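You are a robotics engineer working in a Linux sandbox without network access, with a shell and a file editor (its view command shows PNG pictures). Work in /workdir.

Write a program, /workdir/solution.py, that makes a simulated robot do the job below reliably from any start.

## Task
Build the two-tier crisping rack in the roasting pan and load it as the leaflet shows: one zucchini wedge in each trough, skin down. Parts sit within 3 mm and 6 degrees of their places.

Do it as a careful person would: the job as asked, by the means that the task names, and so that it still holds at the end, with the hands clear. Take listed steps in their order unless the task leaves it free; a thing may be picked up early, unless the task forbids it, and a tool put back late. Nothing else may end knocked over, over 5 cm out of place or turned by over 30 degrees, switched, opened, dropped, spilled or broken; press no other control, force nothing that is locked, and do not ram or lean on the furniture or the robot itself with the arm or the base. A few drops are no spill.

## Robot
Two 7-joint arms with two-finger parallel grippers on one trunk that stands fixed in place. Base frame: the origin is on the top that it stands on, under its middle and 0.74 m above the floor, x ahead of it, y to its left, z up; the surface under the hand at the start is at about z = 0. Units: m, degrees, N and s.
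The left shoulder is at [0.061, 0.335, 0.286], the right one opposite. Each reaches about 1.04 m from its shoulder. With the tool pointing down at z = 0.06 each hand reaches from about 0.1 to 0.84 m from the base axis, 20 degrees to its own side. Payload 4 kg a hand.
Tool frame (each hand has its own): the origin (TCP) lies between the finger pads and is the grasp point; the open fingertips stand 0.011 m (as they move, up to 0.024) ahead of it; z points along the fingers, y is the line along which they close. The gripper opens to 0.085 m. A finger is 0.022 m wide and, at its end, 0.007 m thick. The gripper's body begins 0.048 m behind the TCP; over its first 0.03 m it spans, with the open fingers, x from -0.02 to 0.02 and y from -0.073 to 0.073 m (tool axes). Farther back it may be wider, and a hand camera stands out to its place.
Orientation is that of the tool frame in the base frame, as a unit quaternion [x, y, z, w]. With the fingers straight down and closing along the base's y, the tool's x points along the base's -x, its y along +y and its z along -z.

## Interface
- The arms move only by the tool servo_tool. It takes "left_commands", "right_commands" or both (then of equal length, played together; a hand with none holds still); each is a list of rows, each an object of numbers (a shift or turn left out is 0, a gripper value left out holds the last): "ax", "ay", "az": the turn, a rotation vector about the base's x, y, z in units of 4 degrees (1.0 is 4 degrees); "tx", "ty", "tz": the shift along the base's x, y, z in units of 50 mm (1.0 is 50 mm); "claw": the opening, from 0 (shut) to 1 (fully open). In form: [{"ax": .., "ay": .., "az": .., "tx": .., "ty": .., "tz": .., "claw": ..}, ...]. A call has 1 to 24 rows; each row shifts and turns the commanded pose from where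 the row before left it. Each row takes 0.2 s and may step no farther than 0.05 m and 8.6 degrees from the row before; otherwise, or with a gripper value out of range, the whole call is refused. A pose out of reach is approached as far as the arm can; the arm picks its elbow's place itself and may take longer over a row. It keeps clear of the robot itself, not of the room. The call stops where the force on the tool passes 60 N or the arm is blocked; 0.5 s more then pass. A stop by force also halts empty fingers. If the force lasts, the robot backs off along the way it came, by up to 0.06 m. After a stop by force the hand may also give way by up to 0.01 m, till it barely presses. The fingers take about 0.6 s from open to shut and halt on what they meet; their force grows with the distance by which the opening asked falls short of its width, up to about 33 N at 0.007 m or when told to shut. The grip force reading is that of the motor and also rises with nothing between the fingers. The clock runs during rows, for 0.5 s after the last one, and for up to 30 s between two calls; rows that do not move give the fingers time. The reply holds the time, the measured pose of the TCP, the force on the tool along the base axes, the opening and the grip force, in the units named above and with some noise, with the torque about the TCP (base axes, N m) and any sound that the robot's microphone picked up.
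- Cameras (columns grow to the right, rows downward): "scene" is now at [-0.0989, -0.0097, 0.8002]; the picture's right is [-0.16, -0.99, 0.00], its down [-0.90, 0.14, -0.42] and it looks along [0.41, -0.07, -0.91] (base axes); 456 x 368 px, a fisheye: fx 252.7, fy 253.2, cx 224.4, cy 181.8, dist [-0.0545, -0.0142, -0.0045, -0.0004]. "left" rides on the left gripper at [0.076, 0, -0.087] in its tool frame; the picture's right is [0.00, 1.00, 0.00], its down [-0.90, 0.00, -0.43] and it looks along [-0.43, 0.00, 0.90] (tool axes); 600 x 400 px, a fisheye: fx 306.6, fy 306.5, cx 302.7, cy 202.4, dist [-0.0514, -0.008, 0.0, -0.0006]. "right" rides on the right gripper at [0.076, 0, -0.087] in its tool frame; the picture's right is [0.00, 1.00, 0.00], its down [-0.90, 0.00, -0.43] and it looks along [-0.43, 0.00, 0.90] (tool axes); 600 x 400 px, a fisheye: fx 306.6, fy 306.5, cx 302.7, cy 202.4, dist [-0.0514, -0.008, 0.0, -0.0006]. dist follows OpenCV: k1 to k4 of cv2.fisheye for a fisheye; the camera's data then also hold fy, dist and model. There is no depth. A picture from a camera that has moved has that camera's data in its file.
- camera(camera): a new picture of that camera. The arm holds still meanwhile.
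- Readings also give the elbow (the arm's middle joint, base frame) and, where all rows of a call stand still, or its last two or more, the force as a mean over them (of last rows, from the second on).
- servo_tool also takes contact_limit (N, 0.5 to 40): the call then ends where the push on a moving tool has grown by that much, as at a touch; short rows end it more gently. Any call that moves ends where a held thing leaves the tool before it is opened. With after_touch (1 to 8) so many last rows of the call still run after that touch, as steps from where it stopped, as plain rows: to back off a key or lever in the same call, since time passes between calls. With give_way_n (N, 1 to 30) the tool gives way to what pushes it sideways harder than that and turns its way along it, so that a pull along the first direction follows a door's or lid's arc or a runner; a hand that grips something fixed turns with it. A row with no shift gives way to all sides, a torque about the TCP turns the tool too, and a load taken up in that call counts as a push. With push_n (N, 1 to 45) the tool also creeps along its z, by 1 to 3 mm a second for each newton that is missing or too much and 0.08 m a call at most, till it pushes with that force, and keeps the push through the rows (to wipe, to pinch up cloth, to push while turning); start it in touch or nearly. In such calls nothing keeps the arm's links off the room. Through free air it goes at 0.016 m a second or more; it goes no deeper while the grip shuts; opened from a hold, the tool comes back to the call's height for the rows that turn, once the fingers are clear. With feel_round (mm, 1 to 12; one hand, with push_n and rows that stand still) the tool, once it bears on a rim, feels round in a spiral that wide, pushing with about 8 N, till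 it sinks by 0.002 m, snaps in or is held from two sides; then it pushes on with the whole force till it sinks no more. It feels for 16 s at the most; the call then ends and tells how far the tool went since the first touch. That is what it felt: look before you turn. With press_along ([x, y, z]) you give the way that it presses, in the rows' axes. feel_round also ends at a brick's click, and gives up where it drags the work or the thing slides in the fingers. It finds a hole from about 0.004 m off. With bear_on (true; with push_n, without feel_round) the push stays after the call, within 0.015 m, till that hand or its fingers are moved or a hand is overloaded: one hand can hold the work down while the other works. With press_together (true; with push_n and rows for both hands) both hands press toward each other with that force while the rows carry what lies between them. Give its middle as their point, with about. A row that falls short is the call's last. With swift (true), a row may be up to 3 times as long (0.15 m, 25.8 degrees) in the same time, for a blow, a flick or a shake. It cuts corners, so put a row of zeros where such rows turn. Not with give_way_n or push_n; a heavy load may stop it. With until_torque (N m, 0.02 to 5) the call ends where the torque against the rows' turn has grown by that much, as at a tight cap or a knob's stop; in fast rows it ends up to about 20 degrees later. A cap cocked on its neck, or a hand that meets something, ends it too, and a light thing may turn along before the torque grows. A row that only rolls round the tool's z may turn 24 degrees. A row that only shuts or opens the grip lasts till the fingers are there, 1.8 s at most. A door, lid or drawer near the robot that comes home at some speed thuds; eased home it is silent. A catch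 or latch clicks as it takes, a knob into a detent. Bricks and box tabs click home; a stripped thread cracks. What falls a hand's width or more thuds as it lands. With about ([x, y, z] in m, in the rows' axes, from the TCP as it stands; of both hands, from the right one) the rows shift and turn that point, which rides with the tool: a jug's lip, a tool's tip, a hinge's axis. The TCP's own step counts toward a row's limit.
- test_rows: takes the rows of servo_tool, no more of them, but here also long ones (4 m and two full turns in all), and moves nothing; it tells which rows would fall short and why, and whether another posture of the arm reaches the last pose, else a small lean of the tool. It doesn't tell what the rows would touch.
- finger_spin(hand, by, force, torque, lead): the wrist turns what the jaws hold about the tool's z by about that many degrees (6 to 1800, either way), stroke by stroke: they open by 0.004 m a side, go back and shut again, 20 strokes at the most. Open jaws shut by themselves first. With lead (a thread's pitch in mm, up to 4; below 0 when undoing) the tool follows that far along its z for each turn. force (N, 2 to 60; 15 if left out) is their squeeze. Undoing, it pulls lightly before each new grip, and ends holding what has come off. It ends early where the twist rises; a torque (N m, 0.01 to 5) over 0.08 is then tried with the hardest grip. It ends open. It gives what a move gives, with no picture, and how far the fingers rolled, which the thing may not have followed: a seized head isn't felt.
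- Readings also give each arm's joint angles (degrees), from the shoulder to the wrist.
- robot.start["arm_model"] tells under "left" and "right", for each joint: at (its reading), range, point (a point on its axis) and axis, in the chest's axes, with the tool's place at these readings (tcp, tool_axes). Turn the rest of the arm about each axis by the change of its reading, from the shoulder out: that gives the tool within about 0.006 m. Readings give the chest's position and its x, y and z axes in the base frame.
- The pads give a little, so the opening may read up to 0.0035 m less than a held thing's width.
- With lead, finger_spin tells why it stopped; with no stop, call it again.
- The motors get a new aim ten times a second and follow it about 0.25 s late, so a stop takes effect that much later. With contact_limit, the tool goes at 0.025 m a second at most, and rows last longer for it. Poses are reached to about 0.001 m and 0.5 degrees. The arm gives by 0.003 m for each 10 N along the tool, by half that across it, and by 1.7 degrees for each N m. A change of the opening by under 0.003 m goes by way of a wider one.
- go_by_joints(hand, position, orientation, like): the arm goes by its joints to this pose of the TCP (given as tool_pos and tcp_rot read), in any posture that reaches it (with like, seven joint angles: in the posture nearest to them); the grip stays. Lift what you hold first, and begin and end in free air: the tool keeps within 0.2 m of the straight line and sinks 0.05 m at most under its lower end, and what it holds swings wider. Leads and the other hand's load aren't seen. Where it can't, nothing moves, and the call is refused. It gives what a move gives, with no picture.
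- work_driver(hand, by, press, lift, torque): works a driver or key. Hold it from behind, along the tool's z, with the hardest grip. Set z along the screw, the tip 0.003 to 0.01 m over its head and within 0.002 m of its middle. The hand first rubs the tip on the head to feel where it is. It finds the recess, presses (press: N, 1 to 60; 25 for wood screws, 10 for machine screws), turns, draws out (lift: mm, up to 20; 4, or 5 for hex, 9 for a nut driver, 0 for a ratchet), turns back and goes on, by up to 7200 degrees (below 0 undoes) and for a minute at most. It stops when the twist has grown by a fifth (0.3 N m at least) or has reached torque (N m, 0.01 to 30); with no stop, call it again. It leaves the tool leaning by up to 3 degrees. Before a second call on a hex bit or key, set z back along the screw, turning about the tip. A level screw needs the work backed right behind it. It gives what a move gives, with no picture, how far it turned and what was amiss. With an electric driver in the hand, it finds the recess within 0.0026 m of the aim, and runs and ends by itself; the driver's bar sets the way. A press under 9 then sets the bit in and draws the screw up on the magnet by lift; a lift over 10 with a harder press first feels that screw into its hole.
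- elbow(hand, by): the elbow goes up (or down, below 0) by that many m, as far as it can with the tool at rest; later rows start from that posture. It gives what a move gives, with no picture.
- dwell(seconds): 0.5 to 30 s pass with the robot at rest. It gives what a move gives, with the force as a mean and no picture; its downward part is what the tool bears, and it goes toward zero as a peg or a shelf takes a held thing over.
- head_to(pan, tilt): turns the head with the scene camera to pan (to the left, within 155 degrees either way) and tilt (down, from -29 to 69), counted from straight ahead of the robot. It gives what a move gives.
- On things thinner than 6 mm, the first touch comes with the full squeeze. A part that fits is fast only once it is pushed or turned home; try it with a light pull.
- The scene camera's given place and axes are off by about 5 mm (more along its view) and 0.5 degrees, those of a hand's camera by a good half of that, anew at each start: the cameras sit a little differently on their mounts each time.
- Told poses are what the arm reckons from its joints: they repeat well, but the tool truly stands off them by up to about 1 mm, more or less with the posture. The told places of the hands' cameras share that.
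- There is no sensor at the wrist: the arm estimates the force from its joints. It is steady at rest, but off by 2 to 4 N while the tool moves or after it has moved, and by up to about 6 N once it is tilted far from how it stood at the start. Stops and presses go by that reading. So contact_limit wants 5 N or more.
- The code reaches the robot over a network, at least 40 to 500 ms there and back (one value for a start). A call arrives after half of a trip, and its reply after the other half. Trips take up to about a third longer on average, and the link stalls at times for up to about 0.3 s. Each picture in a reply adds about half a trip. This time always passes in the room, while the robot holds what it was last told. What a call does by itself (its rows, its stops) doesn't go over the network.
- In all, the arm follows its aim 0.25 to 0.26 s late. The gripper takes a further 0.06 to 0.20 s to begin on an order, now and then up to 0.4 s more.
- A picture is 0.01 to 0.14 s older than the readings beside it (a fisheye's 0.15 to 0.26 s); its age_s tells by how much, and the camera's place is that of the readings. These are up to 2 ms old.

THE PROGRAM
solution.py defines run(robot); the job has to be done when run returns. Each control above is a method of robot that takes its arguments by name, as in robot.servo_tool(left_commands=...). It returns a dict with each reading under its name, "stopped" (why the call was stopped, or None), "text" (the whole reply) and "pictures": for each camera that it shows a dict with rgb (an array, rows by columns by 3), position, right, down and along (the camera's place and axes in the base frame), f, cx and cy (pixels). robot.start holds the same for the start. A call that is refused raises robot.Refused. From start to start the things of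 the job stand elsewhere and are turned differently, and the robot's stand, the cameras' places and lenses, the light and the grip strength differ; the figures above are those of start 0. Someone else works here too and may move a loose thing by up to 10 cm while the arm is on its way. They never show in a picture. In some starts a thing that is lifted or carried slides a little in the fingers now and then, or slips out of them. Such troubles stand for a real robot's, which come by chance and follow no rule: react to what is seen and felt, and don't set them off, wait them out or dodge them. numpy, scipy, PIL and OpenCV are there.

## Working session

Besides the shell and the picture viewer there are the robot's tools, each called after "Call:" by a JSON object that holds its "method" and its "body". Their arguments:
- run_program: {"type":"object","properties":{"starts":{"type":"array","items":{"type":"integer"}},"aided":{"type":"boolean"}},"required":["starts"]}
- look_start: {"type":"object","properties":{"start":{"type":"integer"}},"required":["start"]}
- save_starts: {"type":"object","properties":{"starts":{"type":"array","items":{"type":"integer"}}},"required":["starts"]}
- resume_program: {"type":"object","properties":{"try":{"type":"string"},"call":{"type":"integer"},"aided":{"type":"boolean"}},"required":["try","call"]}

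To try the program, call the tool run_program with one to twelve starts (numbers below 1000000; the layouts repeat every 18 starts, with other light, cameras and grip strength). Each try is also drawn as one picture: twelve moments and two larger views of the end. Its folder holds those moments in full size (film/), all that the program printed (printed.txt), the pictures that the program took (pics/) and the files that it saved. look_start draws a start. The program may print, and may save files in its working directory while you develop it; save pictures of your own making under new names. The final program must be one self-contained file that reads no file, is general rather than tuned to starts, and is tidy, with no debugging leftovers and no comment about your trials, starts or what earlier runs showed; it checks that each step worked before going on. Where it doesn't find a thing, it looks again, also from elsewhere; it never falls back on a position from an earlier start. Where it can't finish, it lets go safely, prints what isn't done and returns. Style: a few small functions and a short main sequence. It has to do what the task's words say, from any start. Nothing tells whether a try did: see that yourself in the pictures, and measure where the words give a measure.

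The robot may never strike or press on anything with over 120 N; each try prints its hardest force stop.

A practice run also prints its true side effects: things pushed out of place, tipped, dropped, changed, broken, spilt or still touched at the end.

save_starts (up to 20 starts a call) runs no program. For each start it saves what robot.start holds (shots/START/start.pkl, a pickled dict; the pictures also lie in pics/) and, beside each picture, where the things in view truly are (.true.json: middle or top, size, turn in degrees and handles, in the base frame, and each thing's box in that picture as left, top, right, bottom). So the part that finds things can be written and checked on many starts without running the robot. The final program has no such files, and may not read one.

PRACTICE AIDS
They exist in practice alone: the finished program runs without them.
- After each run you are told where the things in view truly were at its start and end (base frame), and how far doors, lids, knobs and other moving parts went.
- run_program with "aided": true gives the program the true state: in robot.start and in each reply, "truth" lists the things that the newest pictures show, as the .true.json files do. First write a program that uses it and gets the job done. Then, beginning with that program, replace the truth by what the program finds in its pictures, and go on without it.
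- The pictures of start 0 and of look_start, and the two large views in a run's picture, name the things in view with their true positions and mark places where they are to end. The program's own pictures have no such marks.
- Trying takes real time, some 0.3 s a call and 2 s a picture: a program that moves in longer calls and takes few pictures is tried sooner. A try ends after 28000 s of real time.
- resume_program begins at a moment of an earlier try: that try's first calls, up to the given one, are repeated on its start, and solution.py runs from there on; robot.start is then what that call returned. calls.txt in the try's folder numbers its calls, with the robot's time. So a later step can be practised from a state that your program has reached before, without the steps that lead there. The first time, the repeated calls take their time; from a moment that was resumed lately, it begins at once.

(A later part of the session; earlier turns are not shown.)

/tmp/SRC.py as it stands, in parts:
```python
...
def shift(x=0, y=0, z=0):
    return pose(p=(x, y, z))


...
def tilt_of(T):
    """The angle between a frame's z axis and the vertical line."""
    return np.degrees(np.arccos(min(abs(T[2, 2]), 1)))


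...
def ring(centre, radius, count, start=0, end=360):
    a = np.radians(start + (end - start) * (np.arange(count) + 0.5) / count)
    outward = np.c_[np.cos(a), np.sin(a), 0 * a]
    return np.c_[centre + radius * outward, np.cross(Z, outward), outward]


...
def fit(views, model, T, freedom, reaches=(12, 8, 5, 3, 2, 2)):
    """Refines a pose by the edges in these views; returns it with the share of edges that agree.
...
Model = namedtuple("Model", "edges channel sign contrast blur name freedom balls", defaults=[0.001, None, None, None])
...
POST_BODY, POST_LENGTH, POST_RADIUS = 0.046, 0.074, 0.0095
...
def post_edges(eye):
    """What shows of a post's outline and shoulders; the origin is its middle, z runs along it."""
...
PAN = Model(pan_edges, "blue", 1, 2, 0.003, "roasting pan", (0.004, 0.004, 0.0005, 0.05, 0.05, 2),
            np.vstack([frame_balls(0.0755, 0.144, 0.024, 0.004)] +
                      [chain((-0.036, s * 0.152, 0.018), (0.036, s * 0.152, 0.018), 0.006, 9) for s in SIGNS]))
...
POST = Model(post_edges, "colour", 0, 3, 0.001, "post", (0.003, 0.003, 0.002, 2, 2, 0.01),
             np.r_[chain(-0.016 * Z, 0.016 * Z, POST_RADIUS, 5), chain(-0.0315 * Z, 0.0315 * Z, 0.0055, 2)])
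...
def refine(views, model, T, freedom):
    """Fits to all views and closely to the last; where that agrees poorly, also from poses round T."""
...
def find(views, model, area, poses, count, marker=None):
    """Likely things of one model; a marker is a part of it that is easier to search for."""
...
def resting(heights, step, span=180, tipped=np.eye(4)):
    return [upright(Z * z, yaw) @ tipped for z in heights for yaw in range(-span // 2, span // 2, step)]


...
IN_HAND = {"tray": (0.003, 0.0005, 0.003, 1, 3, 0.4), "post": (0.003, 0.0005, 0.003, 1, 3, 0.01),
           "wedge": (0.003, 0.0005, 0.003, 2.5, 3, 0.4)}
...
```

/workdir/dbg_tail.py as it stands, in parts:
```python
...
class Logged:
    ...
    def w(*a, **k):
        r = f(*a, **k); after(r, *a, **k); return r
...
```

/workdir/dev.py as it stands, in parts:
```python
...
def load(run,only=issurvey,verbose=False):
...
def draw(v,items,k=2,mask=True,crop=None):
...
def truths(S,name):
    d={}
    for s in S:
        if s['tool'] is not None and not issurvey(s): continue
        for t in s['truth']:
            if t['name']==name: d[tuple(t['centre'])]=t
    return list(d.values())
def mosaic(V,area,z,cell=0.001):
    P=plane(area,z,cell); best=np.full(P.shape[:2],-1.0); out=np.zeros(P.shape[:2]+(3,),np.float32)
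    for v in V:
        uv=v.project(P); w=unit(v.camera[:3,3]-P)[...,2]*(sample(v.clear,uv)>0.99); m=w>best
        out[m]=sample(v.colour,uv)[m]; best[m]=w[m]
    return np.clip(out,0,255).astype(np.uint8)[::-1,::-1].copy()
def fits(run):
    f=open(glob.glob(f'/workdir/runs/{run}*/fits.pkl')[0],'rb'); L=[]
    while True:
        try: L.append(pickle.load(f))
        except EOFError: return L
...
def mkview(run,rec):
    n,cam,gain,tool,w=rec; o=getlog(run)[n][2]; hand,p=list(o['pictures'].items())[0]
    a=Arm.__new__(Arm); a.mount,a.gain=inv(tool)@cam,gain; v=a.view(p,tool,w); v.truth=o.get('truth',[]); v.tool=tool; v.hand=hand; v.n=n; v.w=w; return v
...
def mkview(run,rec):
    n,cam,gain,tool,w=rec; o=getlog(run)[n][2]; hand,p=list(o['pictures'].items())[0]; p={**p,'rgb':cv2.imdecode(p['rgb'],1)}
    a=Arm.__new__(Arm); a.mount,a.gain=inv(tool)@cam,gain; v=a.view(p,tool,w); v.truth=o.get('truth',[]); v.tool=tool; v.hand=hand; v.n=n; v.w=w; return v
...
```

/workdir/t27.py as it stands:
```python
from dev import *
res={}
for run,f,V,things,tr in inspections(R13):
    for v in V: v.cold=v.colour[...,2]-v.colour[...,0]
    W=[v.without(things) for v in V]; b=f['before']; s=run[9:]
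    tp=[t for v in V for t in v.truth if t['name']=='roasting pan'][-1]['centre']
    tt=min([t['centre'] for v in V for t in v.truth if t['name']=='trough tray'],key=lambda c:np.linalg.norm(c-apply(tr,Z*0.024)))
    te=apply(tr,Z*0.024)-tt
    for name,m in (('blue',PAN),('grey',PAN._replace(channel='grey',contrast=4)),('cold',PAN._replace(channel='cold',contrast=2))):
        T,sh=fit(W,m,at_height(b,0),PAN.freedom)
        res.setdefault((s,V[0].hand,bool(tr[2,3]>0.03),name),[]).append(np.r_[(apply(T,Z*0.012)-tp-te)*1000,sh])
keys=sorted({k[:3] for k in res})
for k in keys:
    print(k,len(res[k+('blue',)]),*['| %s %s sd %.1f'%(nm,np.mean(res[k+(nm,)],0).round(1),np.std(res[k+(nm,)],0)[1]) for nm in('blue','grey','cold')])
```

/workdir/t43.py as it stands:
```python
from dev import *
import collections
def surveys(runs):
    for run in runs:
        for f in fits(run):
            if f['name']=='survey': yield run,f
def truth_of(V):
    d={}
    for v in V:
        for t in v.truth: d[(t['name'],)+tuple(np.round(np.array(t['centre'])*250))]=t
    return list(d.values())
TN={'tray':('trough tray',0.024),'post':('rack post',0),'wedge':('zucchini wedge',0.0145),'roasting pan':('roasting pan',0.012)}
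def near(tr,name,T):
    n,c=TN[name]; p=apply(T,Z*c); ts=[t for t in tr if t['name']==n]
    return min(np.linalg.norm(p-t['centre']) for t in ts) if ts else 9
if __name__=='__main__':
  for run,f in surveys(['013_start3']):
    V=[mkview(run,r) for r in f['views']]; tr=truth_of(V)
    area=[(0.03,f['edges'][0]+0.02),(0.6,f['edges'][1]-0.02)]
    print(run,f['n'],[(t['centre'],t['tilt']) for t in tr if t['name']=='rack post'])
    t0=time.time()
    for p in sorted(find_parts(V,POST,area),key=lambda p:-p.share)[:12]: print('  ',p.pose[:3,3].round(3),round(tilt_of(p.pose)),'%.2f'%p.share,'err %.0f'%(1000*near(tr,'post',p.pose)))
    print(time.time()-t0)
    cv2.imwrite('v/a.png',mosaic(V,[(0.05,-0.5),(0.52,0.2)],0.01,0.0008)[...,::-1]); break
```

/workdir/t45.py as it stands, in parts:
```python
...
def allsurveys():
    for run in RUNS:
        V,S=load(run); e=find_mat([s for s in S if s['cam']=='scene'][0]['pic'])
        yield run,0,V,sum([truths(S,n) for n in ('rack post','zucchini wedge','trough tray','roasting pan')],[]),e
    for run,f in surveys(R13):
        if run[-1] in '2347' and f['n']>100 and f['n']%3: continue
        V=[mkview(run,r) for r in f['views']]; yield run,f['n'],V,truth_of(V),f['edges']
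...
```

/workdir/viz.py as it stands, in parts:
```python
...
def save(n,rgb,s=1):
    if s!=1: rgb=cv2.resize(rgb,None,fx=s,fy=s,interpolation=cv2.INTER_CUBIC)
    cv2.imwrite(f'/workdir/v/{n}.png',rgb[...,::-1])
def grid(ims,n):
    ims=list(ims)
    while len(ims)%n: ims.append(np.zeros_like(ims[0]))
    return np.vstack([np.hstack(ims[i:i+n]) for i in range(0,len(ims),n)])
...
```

View /workdir/start0/pics/000_scene.png

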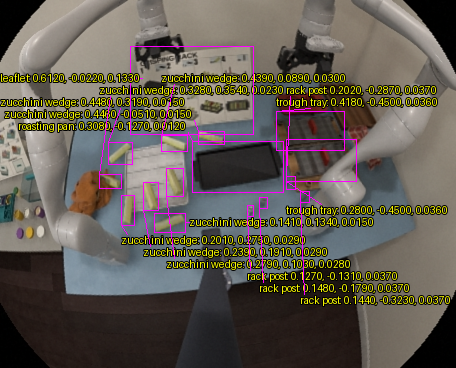

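```bash
cd /workdir && python3 t27.py 2>&1 | cut -c1-200 | tail -32; grep -E "PICK|SEATED|fit tray|lower gap|insp|SHOVE" runs/013_start1/notes.txt | sed -n 1,75p | cut -c1-150
```

```text
('0', 'left', False) 3 | blue [-0.1  2.4 -0.3  0.8] sd 0.2 | grey [-1.3  0.9 -0.3  0.6] sd 0.1 | cold [-0.6  1.2 -0.   0.7] sd 0.1
('0', 'left', True) 5 | blue [-1.9  1.5  0.2  0.6] sd 1.3 | grey [-1.   0.5  0.2  0.7] sd 0.2 | cold [0.2 0.7 0.2 0.6] sd 0.3
('0', 'right', False) 2 | blue [ 0.2  0.8 -0.   0.7] sd 0.1 | grey [-0.7  0.3  0.1  0.6] sd 0.1 | cold [-0.1  0.   0.3  0.8] sd 0.1
('0', 'right', True) 4 | blue [-1.6  0.7  0.5  0.6] sd 0.8 | grey [-0.7  0.3  0.4  0.7] sd 0.1 | cold [0.1 0.2 0.4 0.7] sd 0.1
('1', 'left', False) 4 | blue [0.9 1.5 0.8 0.6] sd 0.2 | grey [-0.2  0.4  0.9  0.6] sd 0.3 | cold [ 0.3 -0.2  1.2  0.7] sd 0.6
('1', 'left', True) 6 | blue [-0.4  0.3  1.   0.8] sd 1.7 | grey [0.7 0.2 0.9 1. ] sd 0.4 | cold [0.7 0.1 0.9 0.9] sd 0.4
('1', 'right', False) 2 | blue [-0.3 -0.3 -0.1  0.7] sd 0.0 | grey [-1.2  0.1  0.   0.6] sd 0.3 | cold [-0.4 -0.1  0.3  0.8] sd 0.2
('1', 'right', True) 1 | blue [-0.3 -0.6 -0.   0.8] sd 0.0 | grey [ 0.7  0.5 -0.   0.9] sd 0.0 | cold [ 0.7  0.5 -0.1  1. ] sd 0.0
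('2', 'left', False) 5 | blue [0.1 1.6 0.5 0.8] sd 0.2 | grey [-0.7  0.6  0.6  0.6] sd 0.3 | cold [-0.   0.9  0.9  0.7] sd 0.3
('2', 'right', False) 2 | blue [ 0.1  1.1 -0.3  0.8] sd 0.2 | grey [-0.9 -0.1 -0.3  0.6] sd 0.1 | cold [-0.1  0.2  0.1  0.8] sd 0.0
('2', 'right', True) 4 | blue [ 0.3  1.7 -0.   0.8] sd 0.3 | grey [ 1.2  0.6 -0.   0.9] sd 0.3 | cold [ 1.3  0.6 -0.1  0.9] sd 0.3
('3', 'left', False) 1 | blue [-0.1  1.9  0.3  0.7] sd 0.0 | grey [-1.6  0.4  0.1  0.6] sd 0.0 | cold [-0.9  0.9  0.5  0.6] sd 0.0
('3', 'right', False) 18 | blue [ 0.4  1.6 -0.6  0.8] sd 0.2 | grey [-0.8  0.5 -0.5  0.6] sd 0.2 | cold [ 0.3  0.7 -0.1  0.8] sd 0.2
('4', 'left', False) 19 | blue [0.1 1.5 0.1 0.7] sd 0.3 | grey [-0.8  0.3  0.1  0.6] sd 0.4 | cold [-0.2  0.5  0.4  0.7] sd 0.4
('4', 'left', True) 2 | blue [-0.3  1.6  0.4  0.8] sd 0.1 | grey [0.4 0.1 0.3 0.9] sd 0.3 | cold [ 0.4 -0.1  0.4  0.8] sd 0.4
('5', 'left', False) 4 | blue [-0.2  0.7  0.1  0.8] sd 0.4 | grey [-1.6 -0.1 -0.   0.6] sd 0.4 | cold [-1.1 -0.1  0.1  0.7] sd 0.4
('5', 'left', True) 6 | blue [-0.6  0.2 -0.1  0.9] sd 0.3 | grey [ 0.1  0.5 -0.1  0.9] sd 0.2 | cold [ 0.1  0.4 -0.1  0.9] sd 0.2
('5', 'right', False) 2 | blue [-0.4  0.8 -0.1  0.7] sd 0.5 | grey [-1.5 -0.3 -0.1  0.6] sd 0.5 | cold [-0.7 -0.4  0.1  0.8] sd 0.5
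('5', 'right', True) 10 | blue [-0.5 -0.1  0.3  0.8] sd 1.0 | grey [0.3 0.1 0.2 0.9] sd 0.3 | cold [0.3 0.  0.2 0.9] sd 0.2
('6', 'left', False) 7 | blue [ 0.3  2.3 -0.1  0.7] sd 0.1 | grey [-1.3  0.6 -0.3  0.6] sd 0.1 | cold [-0.7  1.  -0.1  0.6] sd 0.3
('6', 'left', True) 7 | blue [-1.   2.3  0.4  0.6] sd 0.3 | grey [0.1 0.5 0.3 0.9] sd 0.2 | cold [0.1 0.5 0.4 0.8] sd 0.4
('6', 'right', False) 2 | blue [ 0.1 -0.8 -0.3  0.7] sd 0.3 | grey [-0.9  0.1 -0.1  0.6] sd 0.3 | cold [-0.7 -0.1 -0.   0.6] sd 0.3
('6', 'right', True) 4 | blue [-0.7  0.   0.2  0.7] sd 0.9 | grey [0.3 0.3 0.1 0.9] sd 0.2 | cold [0.2 0.1 0.2 0.9] sd 0.1
('7', 'left', False) 1 | blue [0.2 1.2 0.1 0.8] sd 0.0 | grey [-0.9  0.2  0.1  0.6] sd 0.0 | cold [0.4 0.4 0.3 0.7] sd 0.0
('7', 'left', True) 1 | blue [-0.2  1.5  0.2  0.8] sd 0.0 | grey [0.7 0.3 0.1 0.9] sd 0.0 | cold [0.6 0.3 0.1 0.9] sd 0.0
('7', 'right', False) 6 | blue [-0.1 -0.2 -0.5  0.7] sd 0.3 | grey [-0.5 -0.2  0.1  0.7] sd 0.3 | cold [-0.2 -0.2  0.1  0.8] sd 0.3
('7', 'right', True) 12 | blue [ 0.2 -0.5  0.   0.8] sd 0.9 | grey [ 1.   0.3 -0.1  0.9] sd 0.3 | cold [ 1.   0.2 -0.1  0.9] sd 0.3
 60    74 PICK tray right cost 0.2 [0.418, -0.348, 0.012] yaw 0 lean 0 off 0 -> lower tray [0.0, 0.0]
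 64    97   fit tray  1 0.89 OK [2.5, -0.4, 0.5] [0.0, -0.2, 0.0] err [2.1, 1.4, 0.0] tilt 0/0
 68   101   fit tray  2 0.80 OK [-0.9, -0.2, 0.1] [0.0, -0.2, -0.0] err [1.2, 1.1, 0.1] tilt 0/0
 71   106   lower gap -1.7  xy [0.3, 0.2] [1.0, 0.3, 1.3]
 76   115   fit tray held 1 0.60 OK [-0.4, 0.1, 0.0] [0.1, -0.1, -0.0] err [-0.4, 0.0, -0.3] tilt 0/0
 79   118   fit tray held 1 0.68 OK [-0.2, 0.1, -0.1] [-0.1, -0.0, -0.0] err [0.5, 0.5, 0.1] tilt 0/0
 82   123   lower gap 1.1 touch xy [-0.1, 0.0] [1.2, 0.7, -0.1]
 87   128   fit tray  1 0.90 OK [0.6, 0.9, 0.9] [0.0, -0.1, 0.3] err [0.7, 0.7, -0.1] tilt 0/0
 87   128 SEATED lower tray misfit 0.46 [0.6, 0.9, 0.9] [0.0, -0.1, 0.3]
 96   138   fit tray  2 0.91 OK [-0.4, 0.5, 0.1] [0.0, -0.0, -0.3] err [0.7, 0.5, 0.0] tilt 0/0
 96   138  insp lower tray misfit 0.55 [0.2, 1.3, 1.0] [0.1, -0.1, -0.0]
 96   138 PICK wedge right cost 0.3 [0.259, 0.248, 0.013] yaw 1 lean 0 off 0 -> wedge on the lower tray [0.0, 0.087]
108   154   lower gap -2.4  xy [0.2, 0.6] [0.7, 0.9, 1.7]
113   161   fit tray  1 0.81 OK [-0.0, 0.1, 0.2] [-0.1, -0.0, 0.0] err [0.7, 0.7, 0.3] tilt 0/0
116   164   fit tray  2 0.66 OK [-0.2, -0.3, -0.2] [0.0, -0.0, -0.1] err [0.4, 0.3, 0.1] tilt 0/0
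119   168   lower gap 1.2  xy [0.6, 0.7] [0.5, -0.2, 1.2]
124   173   fit tray  1 0.79 OK [0.1, 0.1, 0.2] [0.1, 0.0, 0.0] err [0.5, 0.4, 0.3] tilt 0/0
124   173 SEATED wedge on the lower tray misfit 0.58 [0.9, 1.5, 0.0] [-2.4, -0.1, -0.2]
124   173 PICK wedge left cost 0.7 [0.378, 0.25, 0.013] yaw 3 lean 7 off 0 -> wedge on the lower tray [0.0, -0.087]
137   198   lower gap -2.2  xy [0.4, -0.3] [-1.6, 1.6, 1.3]
142   206   fit tray  1 0.92 OK [0.4, 0.4, -0.7] [0.1, -0.1, -0.1] err [0.9, 0.7, -0.4] tilt 0/0
145   209   fit tray  2 0.79 OK [-0.1, -0.1, -0.3] [-0.1, -0.1, -0.1] err [0.7, 0.7, -0.7] tilt 0/0
148   213   lower gap -0.6  xy [0.2, 0.1] [0.6, 1.0, 1.4]
153   218   fit tray  1 0.90 OK [0.1, 0.3, -0.2] [0.1, 0.0, -0.0] err [0.8, 0.9, -0.9] tilt 0/0
153   218 SEATED wedge on the lower tray misfit 0.17 [0.5, -0.2, -0.0] [-0.3, -0.1, -0.7]
153   218 PICK wedge right cost 2.6 [0.105, 0.076, 0.003] yaw 19 lean 0 off 0 -> wedge on the lower tray [0.0, 0.036]
166   246   lower gap -2.3 touch xy [-0.2, 0.2] [1.0, 1.2, 3.1]
171   253   fit tray  1 0.90 OK [-0.4, -0.2, 1.0] [-0.1, 0.0, 0.2] err [0.4, 0.7, 0.1] tilt 0/0
174   256   fit tray  2 0.78 OK [0.0, -0.1, 0.1] [-0.1, 0.1, 0.0] err [0.5, 0.7, 0.2] tilt 0/0
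177   260   lower gap 0.2  xy [-0.6, -0.0] [1.2, 0.4, 1.3]
182   265   fit tray  1 0.80 OK [0.0, -3.2, -0.3] [0.1, 0.0, -0.0] err [0.4, 1.5, -0.1] tilt 0/0
182   265 SEATED wedge on the lower tray misfit 0.27 [-0.2, -0.8, -0.0] [1.3, -0.0, -0.0]
182   265 PICK wedge left cost 3.0 [0.488, 0.253, -0.001] yaw -97 lean 0 off 0 -> wedge on the lower tray [0.0, -0.036]
195   290   lower gap -0.5  xy [0.2, 0.0] [-0.5, 1.4, 5.2]
202   306   fit tray  1 0.92 OK [0.7, 0.0, -0.3] [0.0, 0.0, -0.1] err [1.1, 1.5, -0.4] tilt 0/0
205   308   fit tray  2 0.78 OK [-0.4, 0.2, -0.1] [0.1, 0.0, 0.1] err [0.8, 1.6, -0.6] tilt 0/0
208   313   lower gap -0.4  xy [0.1, -0.6] [-1.4, 1.4, -0.3]
213   318   fit tray  1 0.90 OK [-0.0, -0.5, -0.1] [0.0, -0.0, -0.2] err [0.7, 1.1, -0.7] tilt 0/0
213   318 SEATED wedge on the lower tray misfit 0.19 [0.4, -0.4, -0.1] [0.7, -0.0, -0.3]
222   328   fit tray  2 0.88 OK [-0.1, -1.6, 0.1] [-0.0, 0.0, 0.2] err [0.8, 1.4, -1.0] tilt 0/0
222   328  insp lower tray misfit 1.21 [0.2, -3.6, 0.4] [0.3, -0.2, -0.1]
222   328  insp wedge on the lower tray misfit 0.34 [0.7, -0.8, -0.1] [-0.3, 0.1, -0.3]
222   328  insp wedge on the lower tray misfit 0.30 [-0.1, -0.5, -0.0] [1.8, 0.0, -0.0]
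222   328  insp wedge on the lower tray misfit 0.52 [0.7, -1.4, 0.0] [-1.6, -0.0, -0.3]
222   328  insp wedge on the lower tray misfit 0.43 [0.8, 1.0, -0.2] [0.7, -0.2, -0.1]
222   328 SHOVE tray left seated open 0.022 [0.334, -0.03, 0.003] [-0.2, 3.6, 0.0] 0
227   334   fit tray  1 0.90 OK [0.3, 0.7, 0.2] [-0.0, 0.0, 0.0] err [1.1, 2.1, -0.8] tilt 0/0
231   338   fit tray  2 0.87 OK [-0.2, -0.5, -0.0] [-0.4, -0.0, 0.1] err [0.9, 1.8, -0.9] tilt 0/0
234   343   lower gap -0.7  xy [-0.5, 0.2] [0.7, 1.2, 2.0]
241   350   fit tray  1 0.91 OK [-0.9, 0.6, 0.2] [0.1, -0.0, 0.1] err [-0.1, 1.0, -0.7] tilt 0/0
250   359   fit tray  2 0.88 OK [0.2, 0.0, -0.3] [0.2, 0.0, 0.1] err [0.1, 1.1, -1.2] tilt 0/0
250   359  insp lower tray misfit 0.37 [-0.6, 0.8, 0.4] [0.2, -0.2, 0.2]
250   359  insp wedge on the lower tray misfit 0.28 [0.5, -0.6, 0.2] [-0.2, 0.3, -0.2]
250   359  insp wedge on the lower tray misfit 0.29 [-0.2, -0.2, 0.2] [1.7, 0.2, -0.4]
250   359  insp wedge on the lower tray misfit 0.57 [0.8, -1.5, 0.1] [-1.4, 0.1, -0.3]
250   359  insp wedge on the lower tray misfit 0.34 [0.8, 0.6, 0.0] [0.2, 0.0, -0.1]
250   359 PICK post left cost 0.1 [0.167, -0.198, 0.037] yaw -60 lean 0 off 0 -> post [-0.048, -0.12]
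262   376   lower gap -1.9  xy [-0.9, 0.2] [0.1, 2.3, 2.4]
267   384   fit tray  1 0.93 OK [0.1, -1.6, 1.1] [-0.1, -0.0, -0.0] err [0.1, -0.5, -0.0] tilt 0/0
270   387   fit tray  2 0.82 OK [-0.0, 0.1, -0.1] [-0.0, 0.1, -0.0] err [0.1, -0.4, -0.1] tilt 0/0
273   392   lower gap 0.8 touch xy [-0.3, 0.1] [-0.2, 1.4, 2.9]
278   398   fit tray  1 0.77 OK [0.0, 0.1, -0.1] [-0.0, -0.0, 0.1] err [0.1, -0.3, -0.2] tilt 0/0
278   398 SEATED post misfit 0.13 [0.3, 0.2, 0.1] [0.0, -0.1, 0.0]
278   398 PICK post left cost 0.2 [0.106, -0.142, 0.036] yaw -90 lean 0 off 0 -> post [0.048, -0.12]
290   414   lower gap -1.9  xy [-0.5, -0.0] [-0.9, 0.5, 1.8]
295   422   fit tray  1 0.89 OK [0.4, 0.5, -0.9] [0.0, -0.0, -0.2] err [0.5, 0.1, -1.1] tilt 0/0
298   425   fit tray  2 0.84 OK [-0.4, -0.1, -0.3] [-0.2, -0.1, 0.1] err [0.1, 0.1, -1.3] tilt 0/0
301   430   lower gap 0.1 touch xy [0.4, 1.0] [-0.4, 0.6, 1.2]
306   436   fit tray  1 0.84 OK [0.0, 1.8, 0.1] [0.0, -0.0, 0.1] err [1.2, 0.9, -1.3] tilt 0/0
306   436 SEATED post misfit 0.17 [0.3, 0.4, 0.2] [-0.1, 0.2, 0.0]
306   436 PICK post left cost 0.2 [0.108, -0.091, 0.037] yaw -90 lean 0 off 0 -> post [0.048, 0.12]
318   452   lower gap -0.9  xy [-0.1, -0.4] [-0.7, 0.5, 0.9]
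323   461   fit tray  1 0.92 OK [-1.3, -0.2, 0.4] [0.0, 0.0, -0.0] err [-0.1, 0.7, -0.9] tilt 0/0
326   464   fit tray  2 0.87 OK [-0.1, -0.0, -0.1] [0.1, 0.0, -0.1] err [-0.2, 0.7, -1.0] tilt 0/0
329   469   lower gap -0.0 touch xy [-0.2, -0.4] [-0.7, 2.3, 2.1]
```

```bash
cd /workdir && cat > t48.py <<'E'
from t45 import *
ims=[]
for run in RUNS:
    st=int(run.split('start')[1])
    V,S=load(run); sh=[t for s in S for t in s['truth'] if 'shirt' in t['name']]
    if not sh: continue
    c=np.array(sh[0]['centre']); ws=truths(S,'zucchini wedge'); w=min(ws,key=lambda t:np.linalg.norm(c[:2]-t['centre'][:2]))
    d=np.linalg.norm(c[:2]-w['centre'][:2]); p=np.array(w['centre'][:2])
    if d>0.2: continue
    im=mosaic(V,[p-0.09,p+0.09],0.012,0.0009)[:200,:200].copy()
    cv2.putText(im,'L%d z%.3f t%s'%(st%18,w['centre'][2],w['tilt']),(3,12),0,0.4,(255,255,255),1); ims.append(im)
save('a',grid(ims,5))
E
python3 t48.py; ls runs | head -40 | tr '\n' ' '
```

```text
002_start3 003_start0 004_start0 005_start0 006_start20 006_start21 006_start22 007_start36 007_start37 007_start38 007_start39 007_start41 007_start42 007_start43 007_start45 007_start48 007_start49 007_start50 007_start51 008_start40 008_start44 008_start46 008_start47 008_start52 008_start53 009_start0 009_start1 009_start4 010_start0 011_start0 012_start0 013_start0 013_start1 013_start2 013_start3 013_start4 013_start5 013_start6 013_start7 014_start0 
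```

View /workdir/v/a.png

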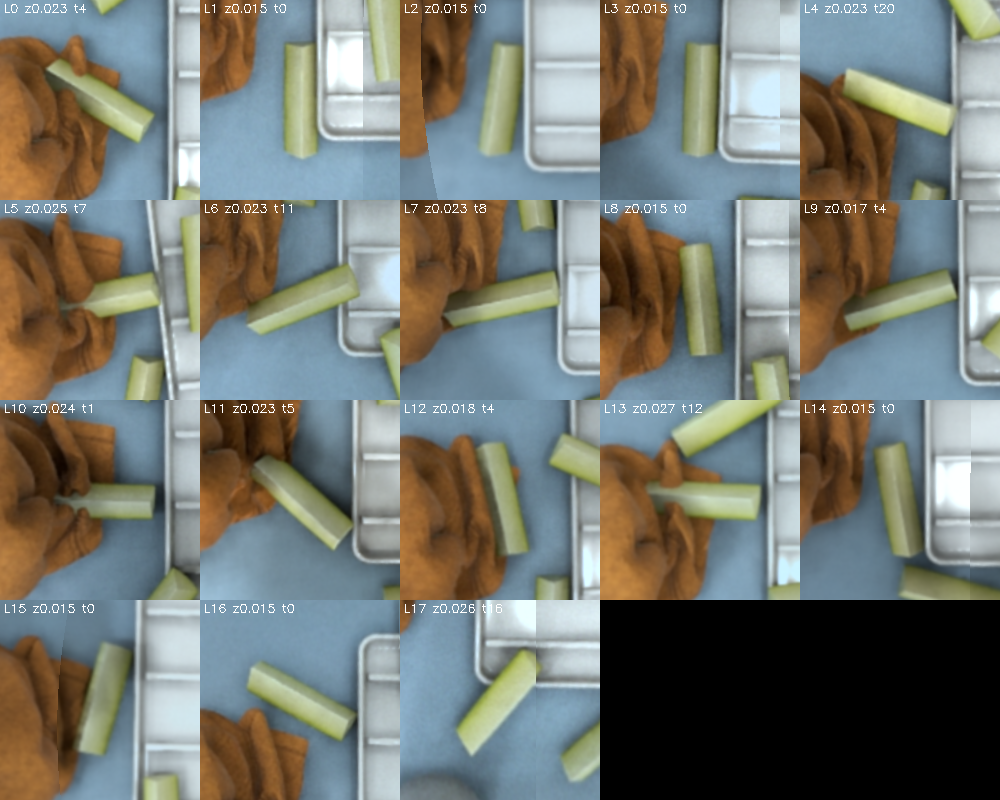

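```bash
cd /workdir && cat > t49.py <<'E'
from t45 import *
C=pickle.load(open('cands2.pkl','rb'))
f=lambda c:c[4]-c[7]
print('true');  [print('  ',c[0],c[1],c[3][:3,3].round(3),round(tilt_of(c[3])),'%.2f %.2f mat %.2f'%(c[4],f(c),c[6][0]),np.round(c[6][1:],2)) for c in sorted([c for c in C if c[5]<0.006],key=f)[:10]]
print('ghost'); [print('  ',c[0],c[1],c[3][:3,3].round(3),round(tilt_of(c[3])),'%.2f %.2f mat %.2f'%(c[4],f(c),c[6][0]),np.round(c[6][1:],2)) for c in sorted([c for c in C if c[5]>0.04],key=lambda c:-f(c)-0.1*c[6][0])[:16]]
# close-up evidence
for run in R13:
    for g in fits(run):
        if g['name']=='post' and not g['held'] and g['freedom'] is None and len(g['views'])==2:
            V=[mkview(run,r) for r in g['views']]
            null=np.mean([fit(V[-1:],POST,shift(x,y)@g['after'],[1e-5]*6,(2,))[1] for x,y in product((-0.005,0.005),repeat=2)])
            print(run[-1],g['n'],'%.2f %.2f err %.0f tilt %.0f'%(g['share'],g['share']-null,1000*near(V[-1].truth,'post',g['after']),tilt_of(g['after'])),end=' | ')
E
python3 t49.py; echo; sed -n '/^50[0-9]/,/^521/p' runs/013_start4/notes.txt | cut -c1-140
```

```text
true
   013_start3 60 [ 0.146 -0.394  0.007] 89 0.54 0.19 mat 0.61 [0. 0.]
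   013_start4 795 [0.182 0.194 0.006] 90 0.65 0.23 mat 0.90 [0. 0.]
   007_start36 0 [ 0.144 -0.323  0.035] 0 0.55 0.27 mat 0.74 [0.3 0. ]
   007_start39 0 [ 0.147 -0.396  0.008] 89 0.64 0.30 mat 0.64 [0. 0.]
   013_start4 1056 [0.183 0.194 0.006] 88 0.69 0.30 mat 0.88 [0. 0.]
   013_start7 60 [ 0.181 -0.102  0.034] 1 0.62 0.30 mat 0.71 [0.4 0. ]
   013_start7 60 [ 0.107 -0.05   0.036] 0 0.64 0.33 mat 0.92 [0.67 0.  ]
   007_start43 0 [ 0.144 -0.347  0.036] 0 0.74 0.34 mat 0.66 [0.1 0. ]
   013_start2 60 [ 0.266 -0.712  0.036] 1 0.71 0.35 mat 0.57 [0. 0.]
   008_start46 0 [ 0.101 -0.177  0.036] 1 0.76 0.35 mat 0.88 [0.8 0. ]
ghost
   013_start2 981 [ 0.434 -0.696  0.019] 90 0.56 0.33 mat 0.12 [0.25 0.  ]
   008_start47 0 [ 0.224 -0.329  0.038] 89 0.51 0.27 mat 0.54 [0. 0.]
   013_start2 135 [ 0.454 -0.696  0.018] 89 0.53 0.30 mat 0.09 [0.25 0.  ]
   013_start4 591 [ 0.312 -0.29   0.022] 88 0.62 0.31 mat 0.00 [0. 0.]
   007_start49 0 [0.157 0.023 0.037] 2 0.48 0.24 mat 0.69 [0. 1.]
   013_start7 60 [0.441 0.229 0.036] 4 0.48 0.23 mat 0.72 [0.65 0.28]
   007_start45 0 [0.165 0.188 0.048] 1 0.49 0.24 mat 0.56 [0.4  0.53]
   013_start5 1253 [ 0.372 -0.534 -0.004] 90 0.47 0.24 mat 0.50 [0.72 0.  ]
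   013_start4 1056 [ 0.287 -0.251  0.011] 89 0.45 0.24 mat 0.55 [0.13 0.  ]
   013_start4 591 [ 0.288 -0.249  0.015] 89 0.49 0.23 mat 0.56 [0.13 0.  ]
   013_start5 881 [ 0.453 -0.495  0.019] 89 0.50 0.27 mat 0.11 [0.25 0.  ]
   013_start2 981 [ 0.422 -0.696  0.019] 90 0.46 0.26 mat 0.23 [0.35 0.  ]
   008_start46 0 [0.288 0.716 0.045] 90 0.58 0.24 mat 0.44 [0.   0.95]
   013_start4 795 [ 0.263 -0.324  0.037] 3 0.57 0.28 mat 0.00 [0. 0.]
   013_start2 981 [ 0.456 -0.696  0.018] 89 0.48 0.27 mat 0.08 [0.25 0.  ]
   007_start38 0 [ 0.157 -0.166  0.034] 6 0.46 0.20 mat 0.81 [0.07 0.87]
0 282 0.77 0.52 err 2 tilt 0 | 0 310 0.83 0.57 err 2 tilt 0 | 0 338 0.90 0.63 err 1 tilt 0 | 0 367 0.78 0.52 err 2 tilt 1 | 1 259 0.88 0.58 err 2 tilt 0 | 1 287 0.71 0.43 err 2 tilt 1 | 1 315 0.78 0.54 err 1 tilt 0 | 1 344 0.88 0.72 err 1 tilt 0 | 2 306 0.77 0.50 err 0 tilt 0 | 2 335 0.89 0.70 err 1 tilt 0 | 2 364 0.94 0.79 err 1 tilt 0 | 2 393 0.93 0.71 err 1 tilt 1 | 3 317 0.85 0.49 err 2 tilt 0 | 3 345 0.59 0.10 err 174 tilt 5 | 3 1014 0.60 0.22 err 113 tilt 5 | 3 1262 0.86 0.44 err 1 tilt 1 | 4 494 0.68 0.34 err 2 tilt 0 | 4 640 0.75 0.43 err 1 tilt 0 | 4 668 0.75 0.41 err 1 tilt 0 | 4 698 0.85 0.70 err 1 tilt 0 | 4 1075 0.70 0.41 err 4 tilt 89 | 4 1100 0.84 0.46 err 1 tilt 90 | 5 254 0.91 0.67 err 1 tilt 0 | 5 282 0.91 0.69 err 1 tilt 0 | 5 311 0.92 0.64 err 1 tilt 0 | 5 340 0.83 0.55 err 0 tilt 0 | 6 308 0.86 0.60 err 2 tilt 0 | 6 336 0.82 0.57 err 2 tilt 0 | 6 364 0.73 0.50 err 2 tilt 1 | 6 394 0.78 0.51 err 2 tilt 1 | 7 346 0.81 0.55 err 2 tilt 1 | 7 374 0.85 0.59 err 1 tilt 0 | 7 403 0.78 0.51 err 1 tilt 1 | 7 432 0.83 0.54 err 0 tilt 0 | 
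502   878   fit post held 1 0.59 OK [-0.1, -0.1, 1.3] [0.1, -0.3, 0.0] err [-0.5, -0.8, 13.8] tilt 0/1
502   878   fit tray  1 0.90 OK [-0.3, 0.0, 0.0] [-0.0, 0.0, 0.2] err [-0.2, -0.5, -0.4] tilt 0/0
505   882   fit post held 1 0.66 OK [0.5, 0.5, -1.8] [-0.8, -3.0, -0.0] err [-1.2, -0.4, 11.6] tilt 3/1
505   882   fit tray  2 0.68 OK [0.1, 0.1, -0.0] [-0.0, -0.0, -0.1] err [-0.1, -0.3, -0.5] tilt 0/0
507   886   lower gap 12.9 touch xy [0.3, 0.7] [0.1, -0.6, 4.8]
511   890   fit post held 1 0.69 OK [1.0, 0.1, -0.1] [-0.3, -2.4, -0.0] err [-1.4, 1.4, 12.0] tilt 3/2
511   890   fit tray  2 0.69 OK [0.2, -0.5, 0.5] [-0.1, -0.1, 0.6] err [-1.0, 0.2, 0.0] tilt 1/0
513   895   lower gap 12.2 touch xy [-0.3, 1.0] [-2.2, 2.3, 3.1]
517   899   fit post held 1 0.76 OK [0.5, 0.0, 0.3] [-0.2, -14.5, -0.0] err [-0.6, 2.3, 12.2] tilt 14/5
517   899   fit tray  2 0.70 OK [-0.6, -2.7, 0.1] [-0.0, 0.0, 0.5] err [-0.5, 0.5, 0.1] tilt 1/0
519   904   lower gap 27.5 touch xy [0.3, 0.1] [-1.6, 0.7, 0.9]
520   906 TROUBLE the post would not go into its place
521   907 PUTBACK
```

```bash
cd /workdir && cat > t50.py <<'E'
from t45 import *
ims=[]
for run in R13:
    for g in fits(run):
        if g['name']=='post' and g['held']:
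            V=[mkview(run,r) for r in g['views']]; v=V[-1]
            out=[]
            for dz in (0,-0.013,-0.006,0.006,0.013):
                T,sh=fit(V,POST,shift(z=dz)@g['before'],IN_HAND['post']); T,sh=fit(V,POST,T,(0.0005,)*3+(0.1,)*3,(2,2))
                out.append('%.2f/%4.1f'%(sh,1000*near(v.truth,'post',T)))
            if run[-1] in '245': print(run[-1],g['n'],*out)
            if run[-1]=='4' and g['n'] in (502,505,648): ims.append(draw(v,[(POST,g['after'])],k=2,crop=(g['after'][:3,3],90)))
save('a',grid(ims,3))
E
python3 t50.py
```

```text
2 315 0.72/ 0.3 0.44/12.9 0.56/ 6.2 0.67/ 7.6 0.28/12.3
2 318 0.67/ 0.8 0.49/12.6 0.51/ 5.5 0.43/ 7.2 0.40/12.8
2 344 0.70/ 0.5 0.31/14.5 0.56/ 7.4 0.62/ 4.9 0.36/12.4
2 347 0.81/ 0.9 0.53/12.4 0.51/ 5.0 0.59/ 6.6 0.35/12.4
2 372 0.78/ 1.2 0.49/14.5 0.42/ 5.1 0.78/ 1.9 0.22/12.6
2 375 0.88/ 0.4 0.50/13.0 0.52/ 5.3 0.25/ 6.2 0.41/15.2
2 401 0.75/ 1.1 0.44/13.4 0.52/ 5.8 0.96/ 2.9 0.56/10.9
2 404 0.79/ 1.5 0.40/12.8 0.60/ 5.2 0.90/ 3.0 0.45/11.8
4 502 0.59/13.9 0.69/ 0.7 0.53/ 6.1 0.67/19.5 0.70/25.5
4 505 0.66/11.7 0.77/ 0.8 0.45/ 7.9 0.58/19.2 0.65/25.4
4 511 0.69/12.2 0.75/ 1.1 0.58/ 6.6 0.76/19.3 0.66/25.0
4 517 0.57/11.8 0.59/ 0.9 0.57/ 4.5 0.50/18.5 0.81/24.9
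4 648 0.69/ 1.0 0.56/14.2 0.52/ 6.8 0.62/ 4.8 0.70/12.6
4 651 0.80/ 0.7 0.48/13.7 0.48/ 6.6 0.65/ 5.5 0.79/12.8
4 677 0.70/ 0.8 0.45/15.4 0.41/ 8.0 0.53/ 3.8 0.40/12.2
4 680 0.68/ 1.1 0.56/13.1 0.43/ 7.2 0.51/ 6.1 0.48/12.0
4 707 0.78/ 1.2 0.43/13.6 0.51/ 5.4 0.52/ 6.8 0.40/15.7
4 710 0.84/ 1.0 0.40/14.3 0.50/ 5.4 0.54/ 5.6 0.47/12.3
4 1083 0.83/ 0.8 0.32/12.2 0.78/ 1.4 0.42/ 5.0 0.47/12.9
4 1086 0.85/ 0.5 0.41/13.3 0.78/ 1.2 0.67/ 2.9 0.51/11.9
4 1111 0.79/ 0.9 0.36/13.3 0.69/ 4.5 0.84/ 3.4 0.65/13.0
4 1114 0.79/ 0.8 0.40/13.0 0.59/ 3.3 0.93/ 3.5 0.51/13.2
5 262 0.71/ 2.2 0.37/12.8 0.60/ 5.0 0.60/ 7.8 0.46/12.7
5 265 0.64/ 3.5 0.50/11.6 0.55/ 5.8 0.77/ 8.2 0.36/13.4
5 290 0.86/ 0.7 0.50/12.7 0.55/ 5.8 0.51/ 6.0 0.37/12.9
5 293 0.70/ 2.4 0.47/12.7 0.44/ 5.8 0.48/ 8.2 0.22/12.5
5 320 0.78/ 0.5 0.34/12.1 0.70/ 0.8 0.32/ 6.7 0.31/14.7
5 323 0.72/ 3.2 0.32/15.1 0.54/ 4.7 0.44/ 5.3 0.42/15.0
5 349 0.83/ 0.3 0.40/15.1 0.48/ 4.4 0.52/ 4.8 0.38/11.1
5 352 0.86/ 0.9 0.35/15.8 0.36/ 4.9 0.55/ 4.9 0.45/12.8
```

View /workdir/v/a.png

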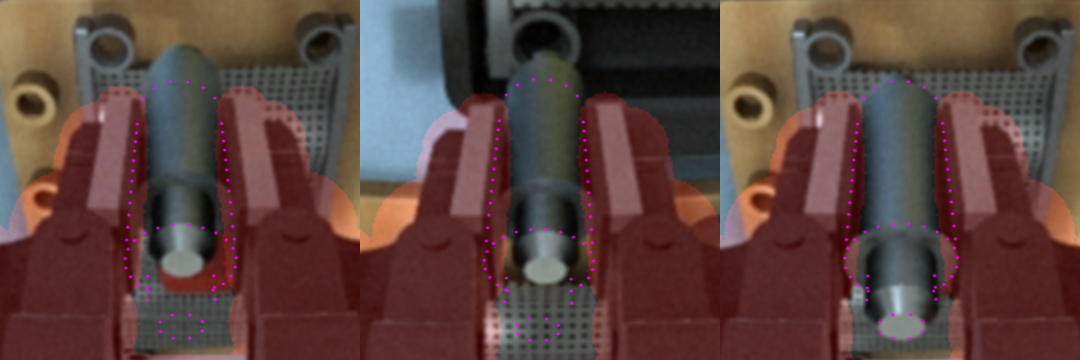

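```bash
cd /workdir && cat > t51.py <<'E'
from t45 import *
TIP=Model(lambda eye: ring(np.sign(eye[2]) * Z * POST_LENGTH / 2, 0.0035, 16), "grey", -1, 10)
for run in R13:
    print(run[-1],end=': ')
    for g in fits(run):
        if g['name']=='post' and g['held']:
            V=[mkview(run,r) for r in g['views']]; v=V[-1]
            T,sh=refine(V,TIP,g['before'],(0.0004,0.0004,0.003,0.1,0.1,0.01))
            print('%.2f/%.1f/%.1f'%(sh,1000*near(v.truth,'post',g['before']),1000*near(v.truth,'post',T)),end=' ')
    print()
for run,n,V,tr,e in allsurveys():
    area=[(0.03,e[0]+0.02),(0.6,e[1]-0.02)]; o=[]
    for m in (PAN,PAN._replace(channel='cold')):
        p=find(V,m,area,resting([0],3,180),1)[0]; o.append('%.2f/%.1f'%(p.share,1000*near(tr,'roasting pan',p.pose)))
    print(run[-7:],n,*o,end=' | ')
E
python3 t51.py
```

```text
0: 0.42/1.0/0.8 0.22/0.7/0.7 0.15/1.3/0.6 0.84/0.8/0.7 0.33/0.7/0.9 0.42/0.9/1.0 0.31/1.1/16.6 0.43/0.5/16.8 
1: 0.11/0.9/0.9 0.24/1.1/1.1 0.38/2.2/1.9 0.62/1.2/1.3 0.46/1.0/1.0 0.32/0.8/0.9 0.38/1.4/1.5 0.35/1.3/1.3 
2: 0.51/0.2/0.4 0.77/0.6/0.6 0.36/0.6/0.5 0.46/0.7/0.7 0.50/1.0/1.0 0.67/0.3/0.4 0.93/1.6/1.1 1.00/0.9/1.0 
3: 0.51/1.9/2.3 0.81/1.2/1.2 0.19/1.8/6.4 0.33/0.4/6.3 
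4: 0.88/12.5/0.7 0.88/13.5/1.0 0.11/12.2/10.6 0.05/12.0/9.9 0.83/1.7/0.9 0.80/0.5/0.5 0.76/2.1/0.8 0.44/1.0/1.1 0.39/0.9/0.7 0.77/0.9/0.9 0.35/1.8/6.1 0.26/0.8/2.8 1.00/1.0/1.2 1.00/0.5/0.5 
5: 0.35/0.9/5.7 0.34/2.8/2.7 1.00/0.2/0.6 1.00/1.1/1.1 0.34/1.6/0.3 0.75/0.8/0.8 0.29/0.5/0.5 0.33/0.6/0.6 
6: 0.28/0.8/6.8 0.32/0.9/6.7 0.29/1.6/6.9 0.23/0.9/0.8 0.27/1.4/0.9 0.36/1.4/1.4 0.42/1.9/1.2 0.43/0.9/0.9 
7: 1.00/2.1/2.1 0.94/0.8/0.7 0.48/0.4/0.5 0.38/0.4/0.4 0.22/1.0/12.4 0.06/1.2/0.4 0.52/1.8/1.8 0.45/1.6/1.5 
start36 0 0.72/1.4 0.79/1.5 | start37 0 0.80/2.3 0.82/1.9 | start38 0 0.73/2.3 0.77/0.5 | start39 0 0.77/1.2 0.76/0.9 | start40 0 0.74/1.8 0.86/1.1 | start41 0 0.55/4.1 0.63/3.0 | start42 0 0.80/1.4 0.88/0.8 | start43 0 0.67/1.5 0.82/1.8 | start44 0 0.79/2.0 0.83/1.4 | start45 0 0.64/1.5 0.75/1.4 | start46 0 0.71/1.4 0.88/1.4 | start47 0 0.76/3.4 0.79/3.4 | start48 0 0.82/1.1 0.85/1.0 | start49 0 0.77/1.1 0.79/0.6 | start50 0 0.69/1.7 0.89/1.2 | start51 0 0.46/1.1 0.67/2.9 | start52 0 0.59/1.9 0.64/0.8 | start53 0 0.84/2.2 0.82/1.1 | _start0 54 0.56/3.6 0.61/2.8 | _start0 657 0.33/4.2 0.39/2.8 | _start0 746 0.31/1.1 0.44/3.3 | _start1 60 0.50/1.9 0.48/1.0 | _start1 655 0.31/1.5 0.49/1.7 | _start2 60 0.78/1.6 0.91/1.2 | _start2 135 0.83/2.1 0.92/1.6 | _start2 981 0.37/1.0 0.58/1.6 | _start3 60 0.66/2.0 0.72/1.2 | _start4 60 0.64/2.0 0.70/2.7 | _start4 591 0.63/3.5 0.70/3.5 | _start4 795 0.65/3.6 0.69/3.2 | _start4 1056 0.68/3.7 0.71/3.6 | _start5 54 0.64/2.2 0.53/0.5 | _start5 595 0.40/1.9 0.59/1.4 | _start5 719 0.38/2.1 0.52/1.2 | _start5 791 0.38/1.5 0.53/1.1 | _start5 881 0.40/2.3 0.51/6.6 | _start5 991 0.37/1.7 0.53/1.1 | _start5 1146 0.39/1.8 0.54/1.6 | _start5 1253 0.37/1.5 0.55/1.3 | _start5 1315 0.38/1.7 0.49/6.8 | _start5 1389 0.40/1.8 0.53/1.4 | _start5 1469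 0.42/2.3 0.54/6.9 | _start6 54 0.76/2.1 0.77/1.2 | _start6 680 0.31/1.2 0.40/7.6 | _start7 60 0.63/1.2 0.59/2.9 | _start7 597 0.36/3.9 0.40/2.9 | _start7 729 0.41/1.2 0.49/0.7 | _start7 1143 0.34/1.8 0.42/2.6 | 
```

```bash
cd /workdir && cat > t52.py <<'E'
from t45 import *
TIP=Model(lambda eye: ring(np.sign(eye[2]) * Z * POST_LENGTH / 2, 0.0035, 16), "grey", -1, 10)
ims=[]
for run in R13:
    G=[g for g in fits(run) if g['name']=='post' and g['held']]
    for g in G[1::4]:
        V=[mkview(run,r) for r in g['views']]; v=V[-1]
        ims.append(draw(v,[(TIP,g['before'])],k=2,crop=(g['before'][:3,3]+0.025*Z,45)))
save('a',grid(ims,6))
E
python3 t52.py
```

```text
(no output)
```

View /workdir/v/a.png

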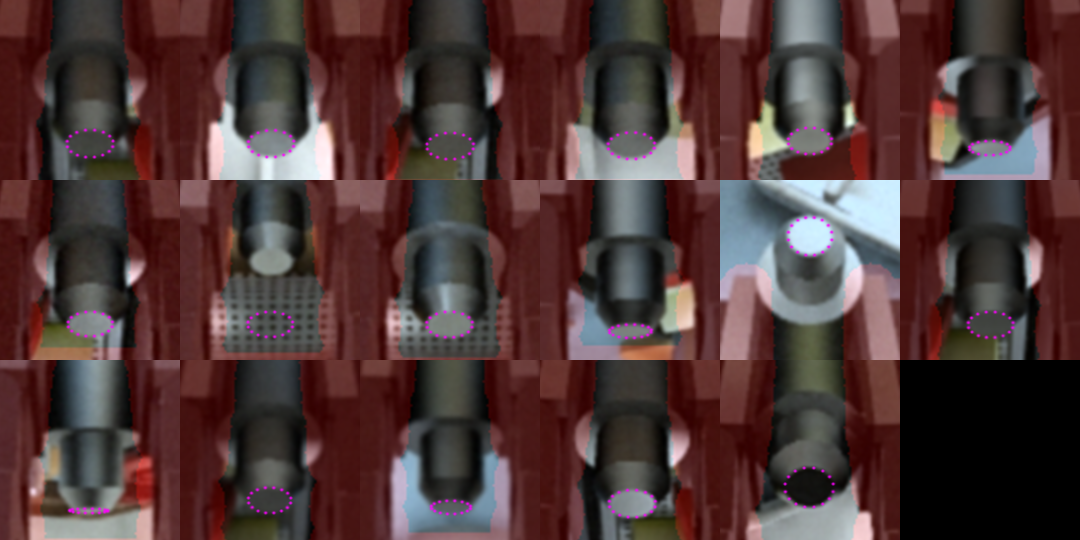

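```bash
cd /workdir && cat > t51.py <<'E'
from t45 import *
def tip(eye):
    s=np.sign(eye[2]); return np.r_[post_edges(eye),ring(s*Z*POST_LENGTH/2,0.0035,16)]
for m in (POST,POST._replace(edges=tip),POST._replace(edges=tip,contrast=6)):
  bad=[];ok=[]
  for run in R13:
    for g in fits(run):
        if g['name']=='post' and g['held']:
            V=[mkview(run,r) for r in g['views']]; v=V[-1]
            ds=np.arange(0,0.021,0.002)
            R=[fit(V,m,shift(z=-d)@g['before'],(0.0004,0.0004,0.001,0.3,0.3,0.01),(3,2)) for d in ds]
            e=np.array([1000*near(v.truth,'post',T) for T,s in R]); s=np.array([s for T,s in R])
            if (e<3).any(): ok.append((round(s[e<3].max()-s[e>4.5].max(),2),round(s[e<3].max(),2),run[-1],g['n']))
  print(sorted(ok)[:10],[o for o in ok if o[2]=='4' and o[3]<520])
E
python3 t51.py
```

```text
[(np.float64(-0.19), np.float64(0.47), '4', 517), (np.float64(-0.08), np.float64(0.54), '4', 511), (np.float64(-0.06), np.float64(0.45), '4', 677), (np.float64(0.0), np.float64(0.61), '6', 344), (np.float64(0.01), np.float64(0.61), '1', 295), (np.float64(0.04), np.float64(0.56), '7', 354), (np.float64(0.06), np.float64(0.61), '6', 316), (np.float64(0.07), np.float64(0.62), '3', 325), (np.float64(0.1), np.float64(0.62), '0', 290), (np.float64(0.11), np.float64(0.69), '1', 298)] [(np.float64(0.2), np.float64(0.68), '4', 502), (np.float64(0.14), np.float64(0.74), '4', 505), (np.float64(-0.08), np.float64(0.54), '4', 511), (np.float64(-0.19), np.float64(0.47), '4', 517)]
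[(np.float64(-0.2), np.float64(0.47), '4', 517), (np.float64(-0.14), np.float64(0.56), '4', 511), (np.float64(-0.13), np.float64(0.42), '4', 677), (np.float64(0.01), np.float64(0.58), '1', 295), (np.float64(0.03), np.float64(0.58), '6', 316), (np.float64(0.09), np.float64(0.64), '6', 344), (np.float64(0.11), np.float64(0.79), '2', 347), (np.float64(0.12), np.float64(0.7), '0', 376), (np.float64(0.12), np.float64(0.78), '4', 1083), (np.float64(0.14), np.float64(0.7), '0', 379)] [(np.float64(0.17), np.float64(0.76), '4', 502), (np.float64(0.16), np.float64(0.83), '4', 505), (np.float64(-0.14), np.float64(0.56), '4', 511), (np.float64(-0.2), np.float64(0.47), '4', 517)]
[(np.float64(-0.09), np.float64(0.45), '4', 517), (np.float64(-0.08), np.float64(0.51), '4', 511), (np.float64(-0.05), np.float64(0.48), '6', 316), (np.float64(0.01), np.float64(0.49), '1', 295), (np.float64(0.04), np.float64(0.5), '6', 344), (np.float64(0.13), np.float64(0.68), '0', 376), (np.float64(0.14), np.float64(0.59), '5', 262), (np.float64(0.14), np.float64(0.64), '4', 1083), (np.float64(0.14), np.float64(0.76), '2', 347), (np.float64(0.15), np.float64(0.56), '5', 352)] [(np.float64(0.22), np.float64(0.73), '4', 502), (np.float64(0.2), np.float64(0.77), '4', 505), (np.float64(-0.08), np.float64(0.51), '4', 511), (np.float64(-0.09), np.float64(0.45), '4', 517)]
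```

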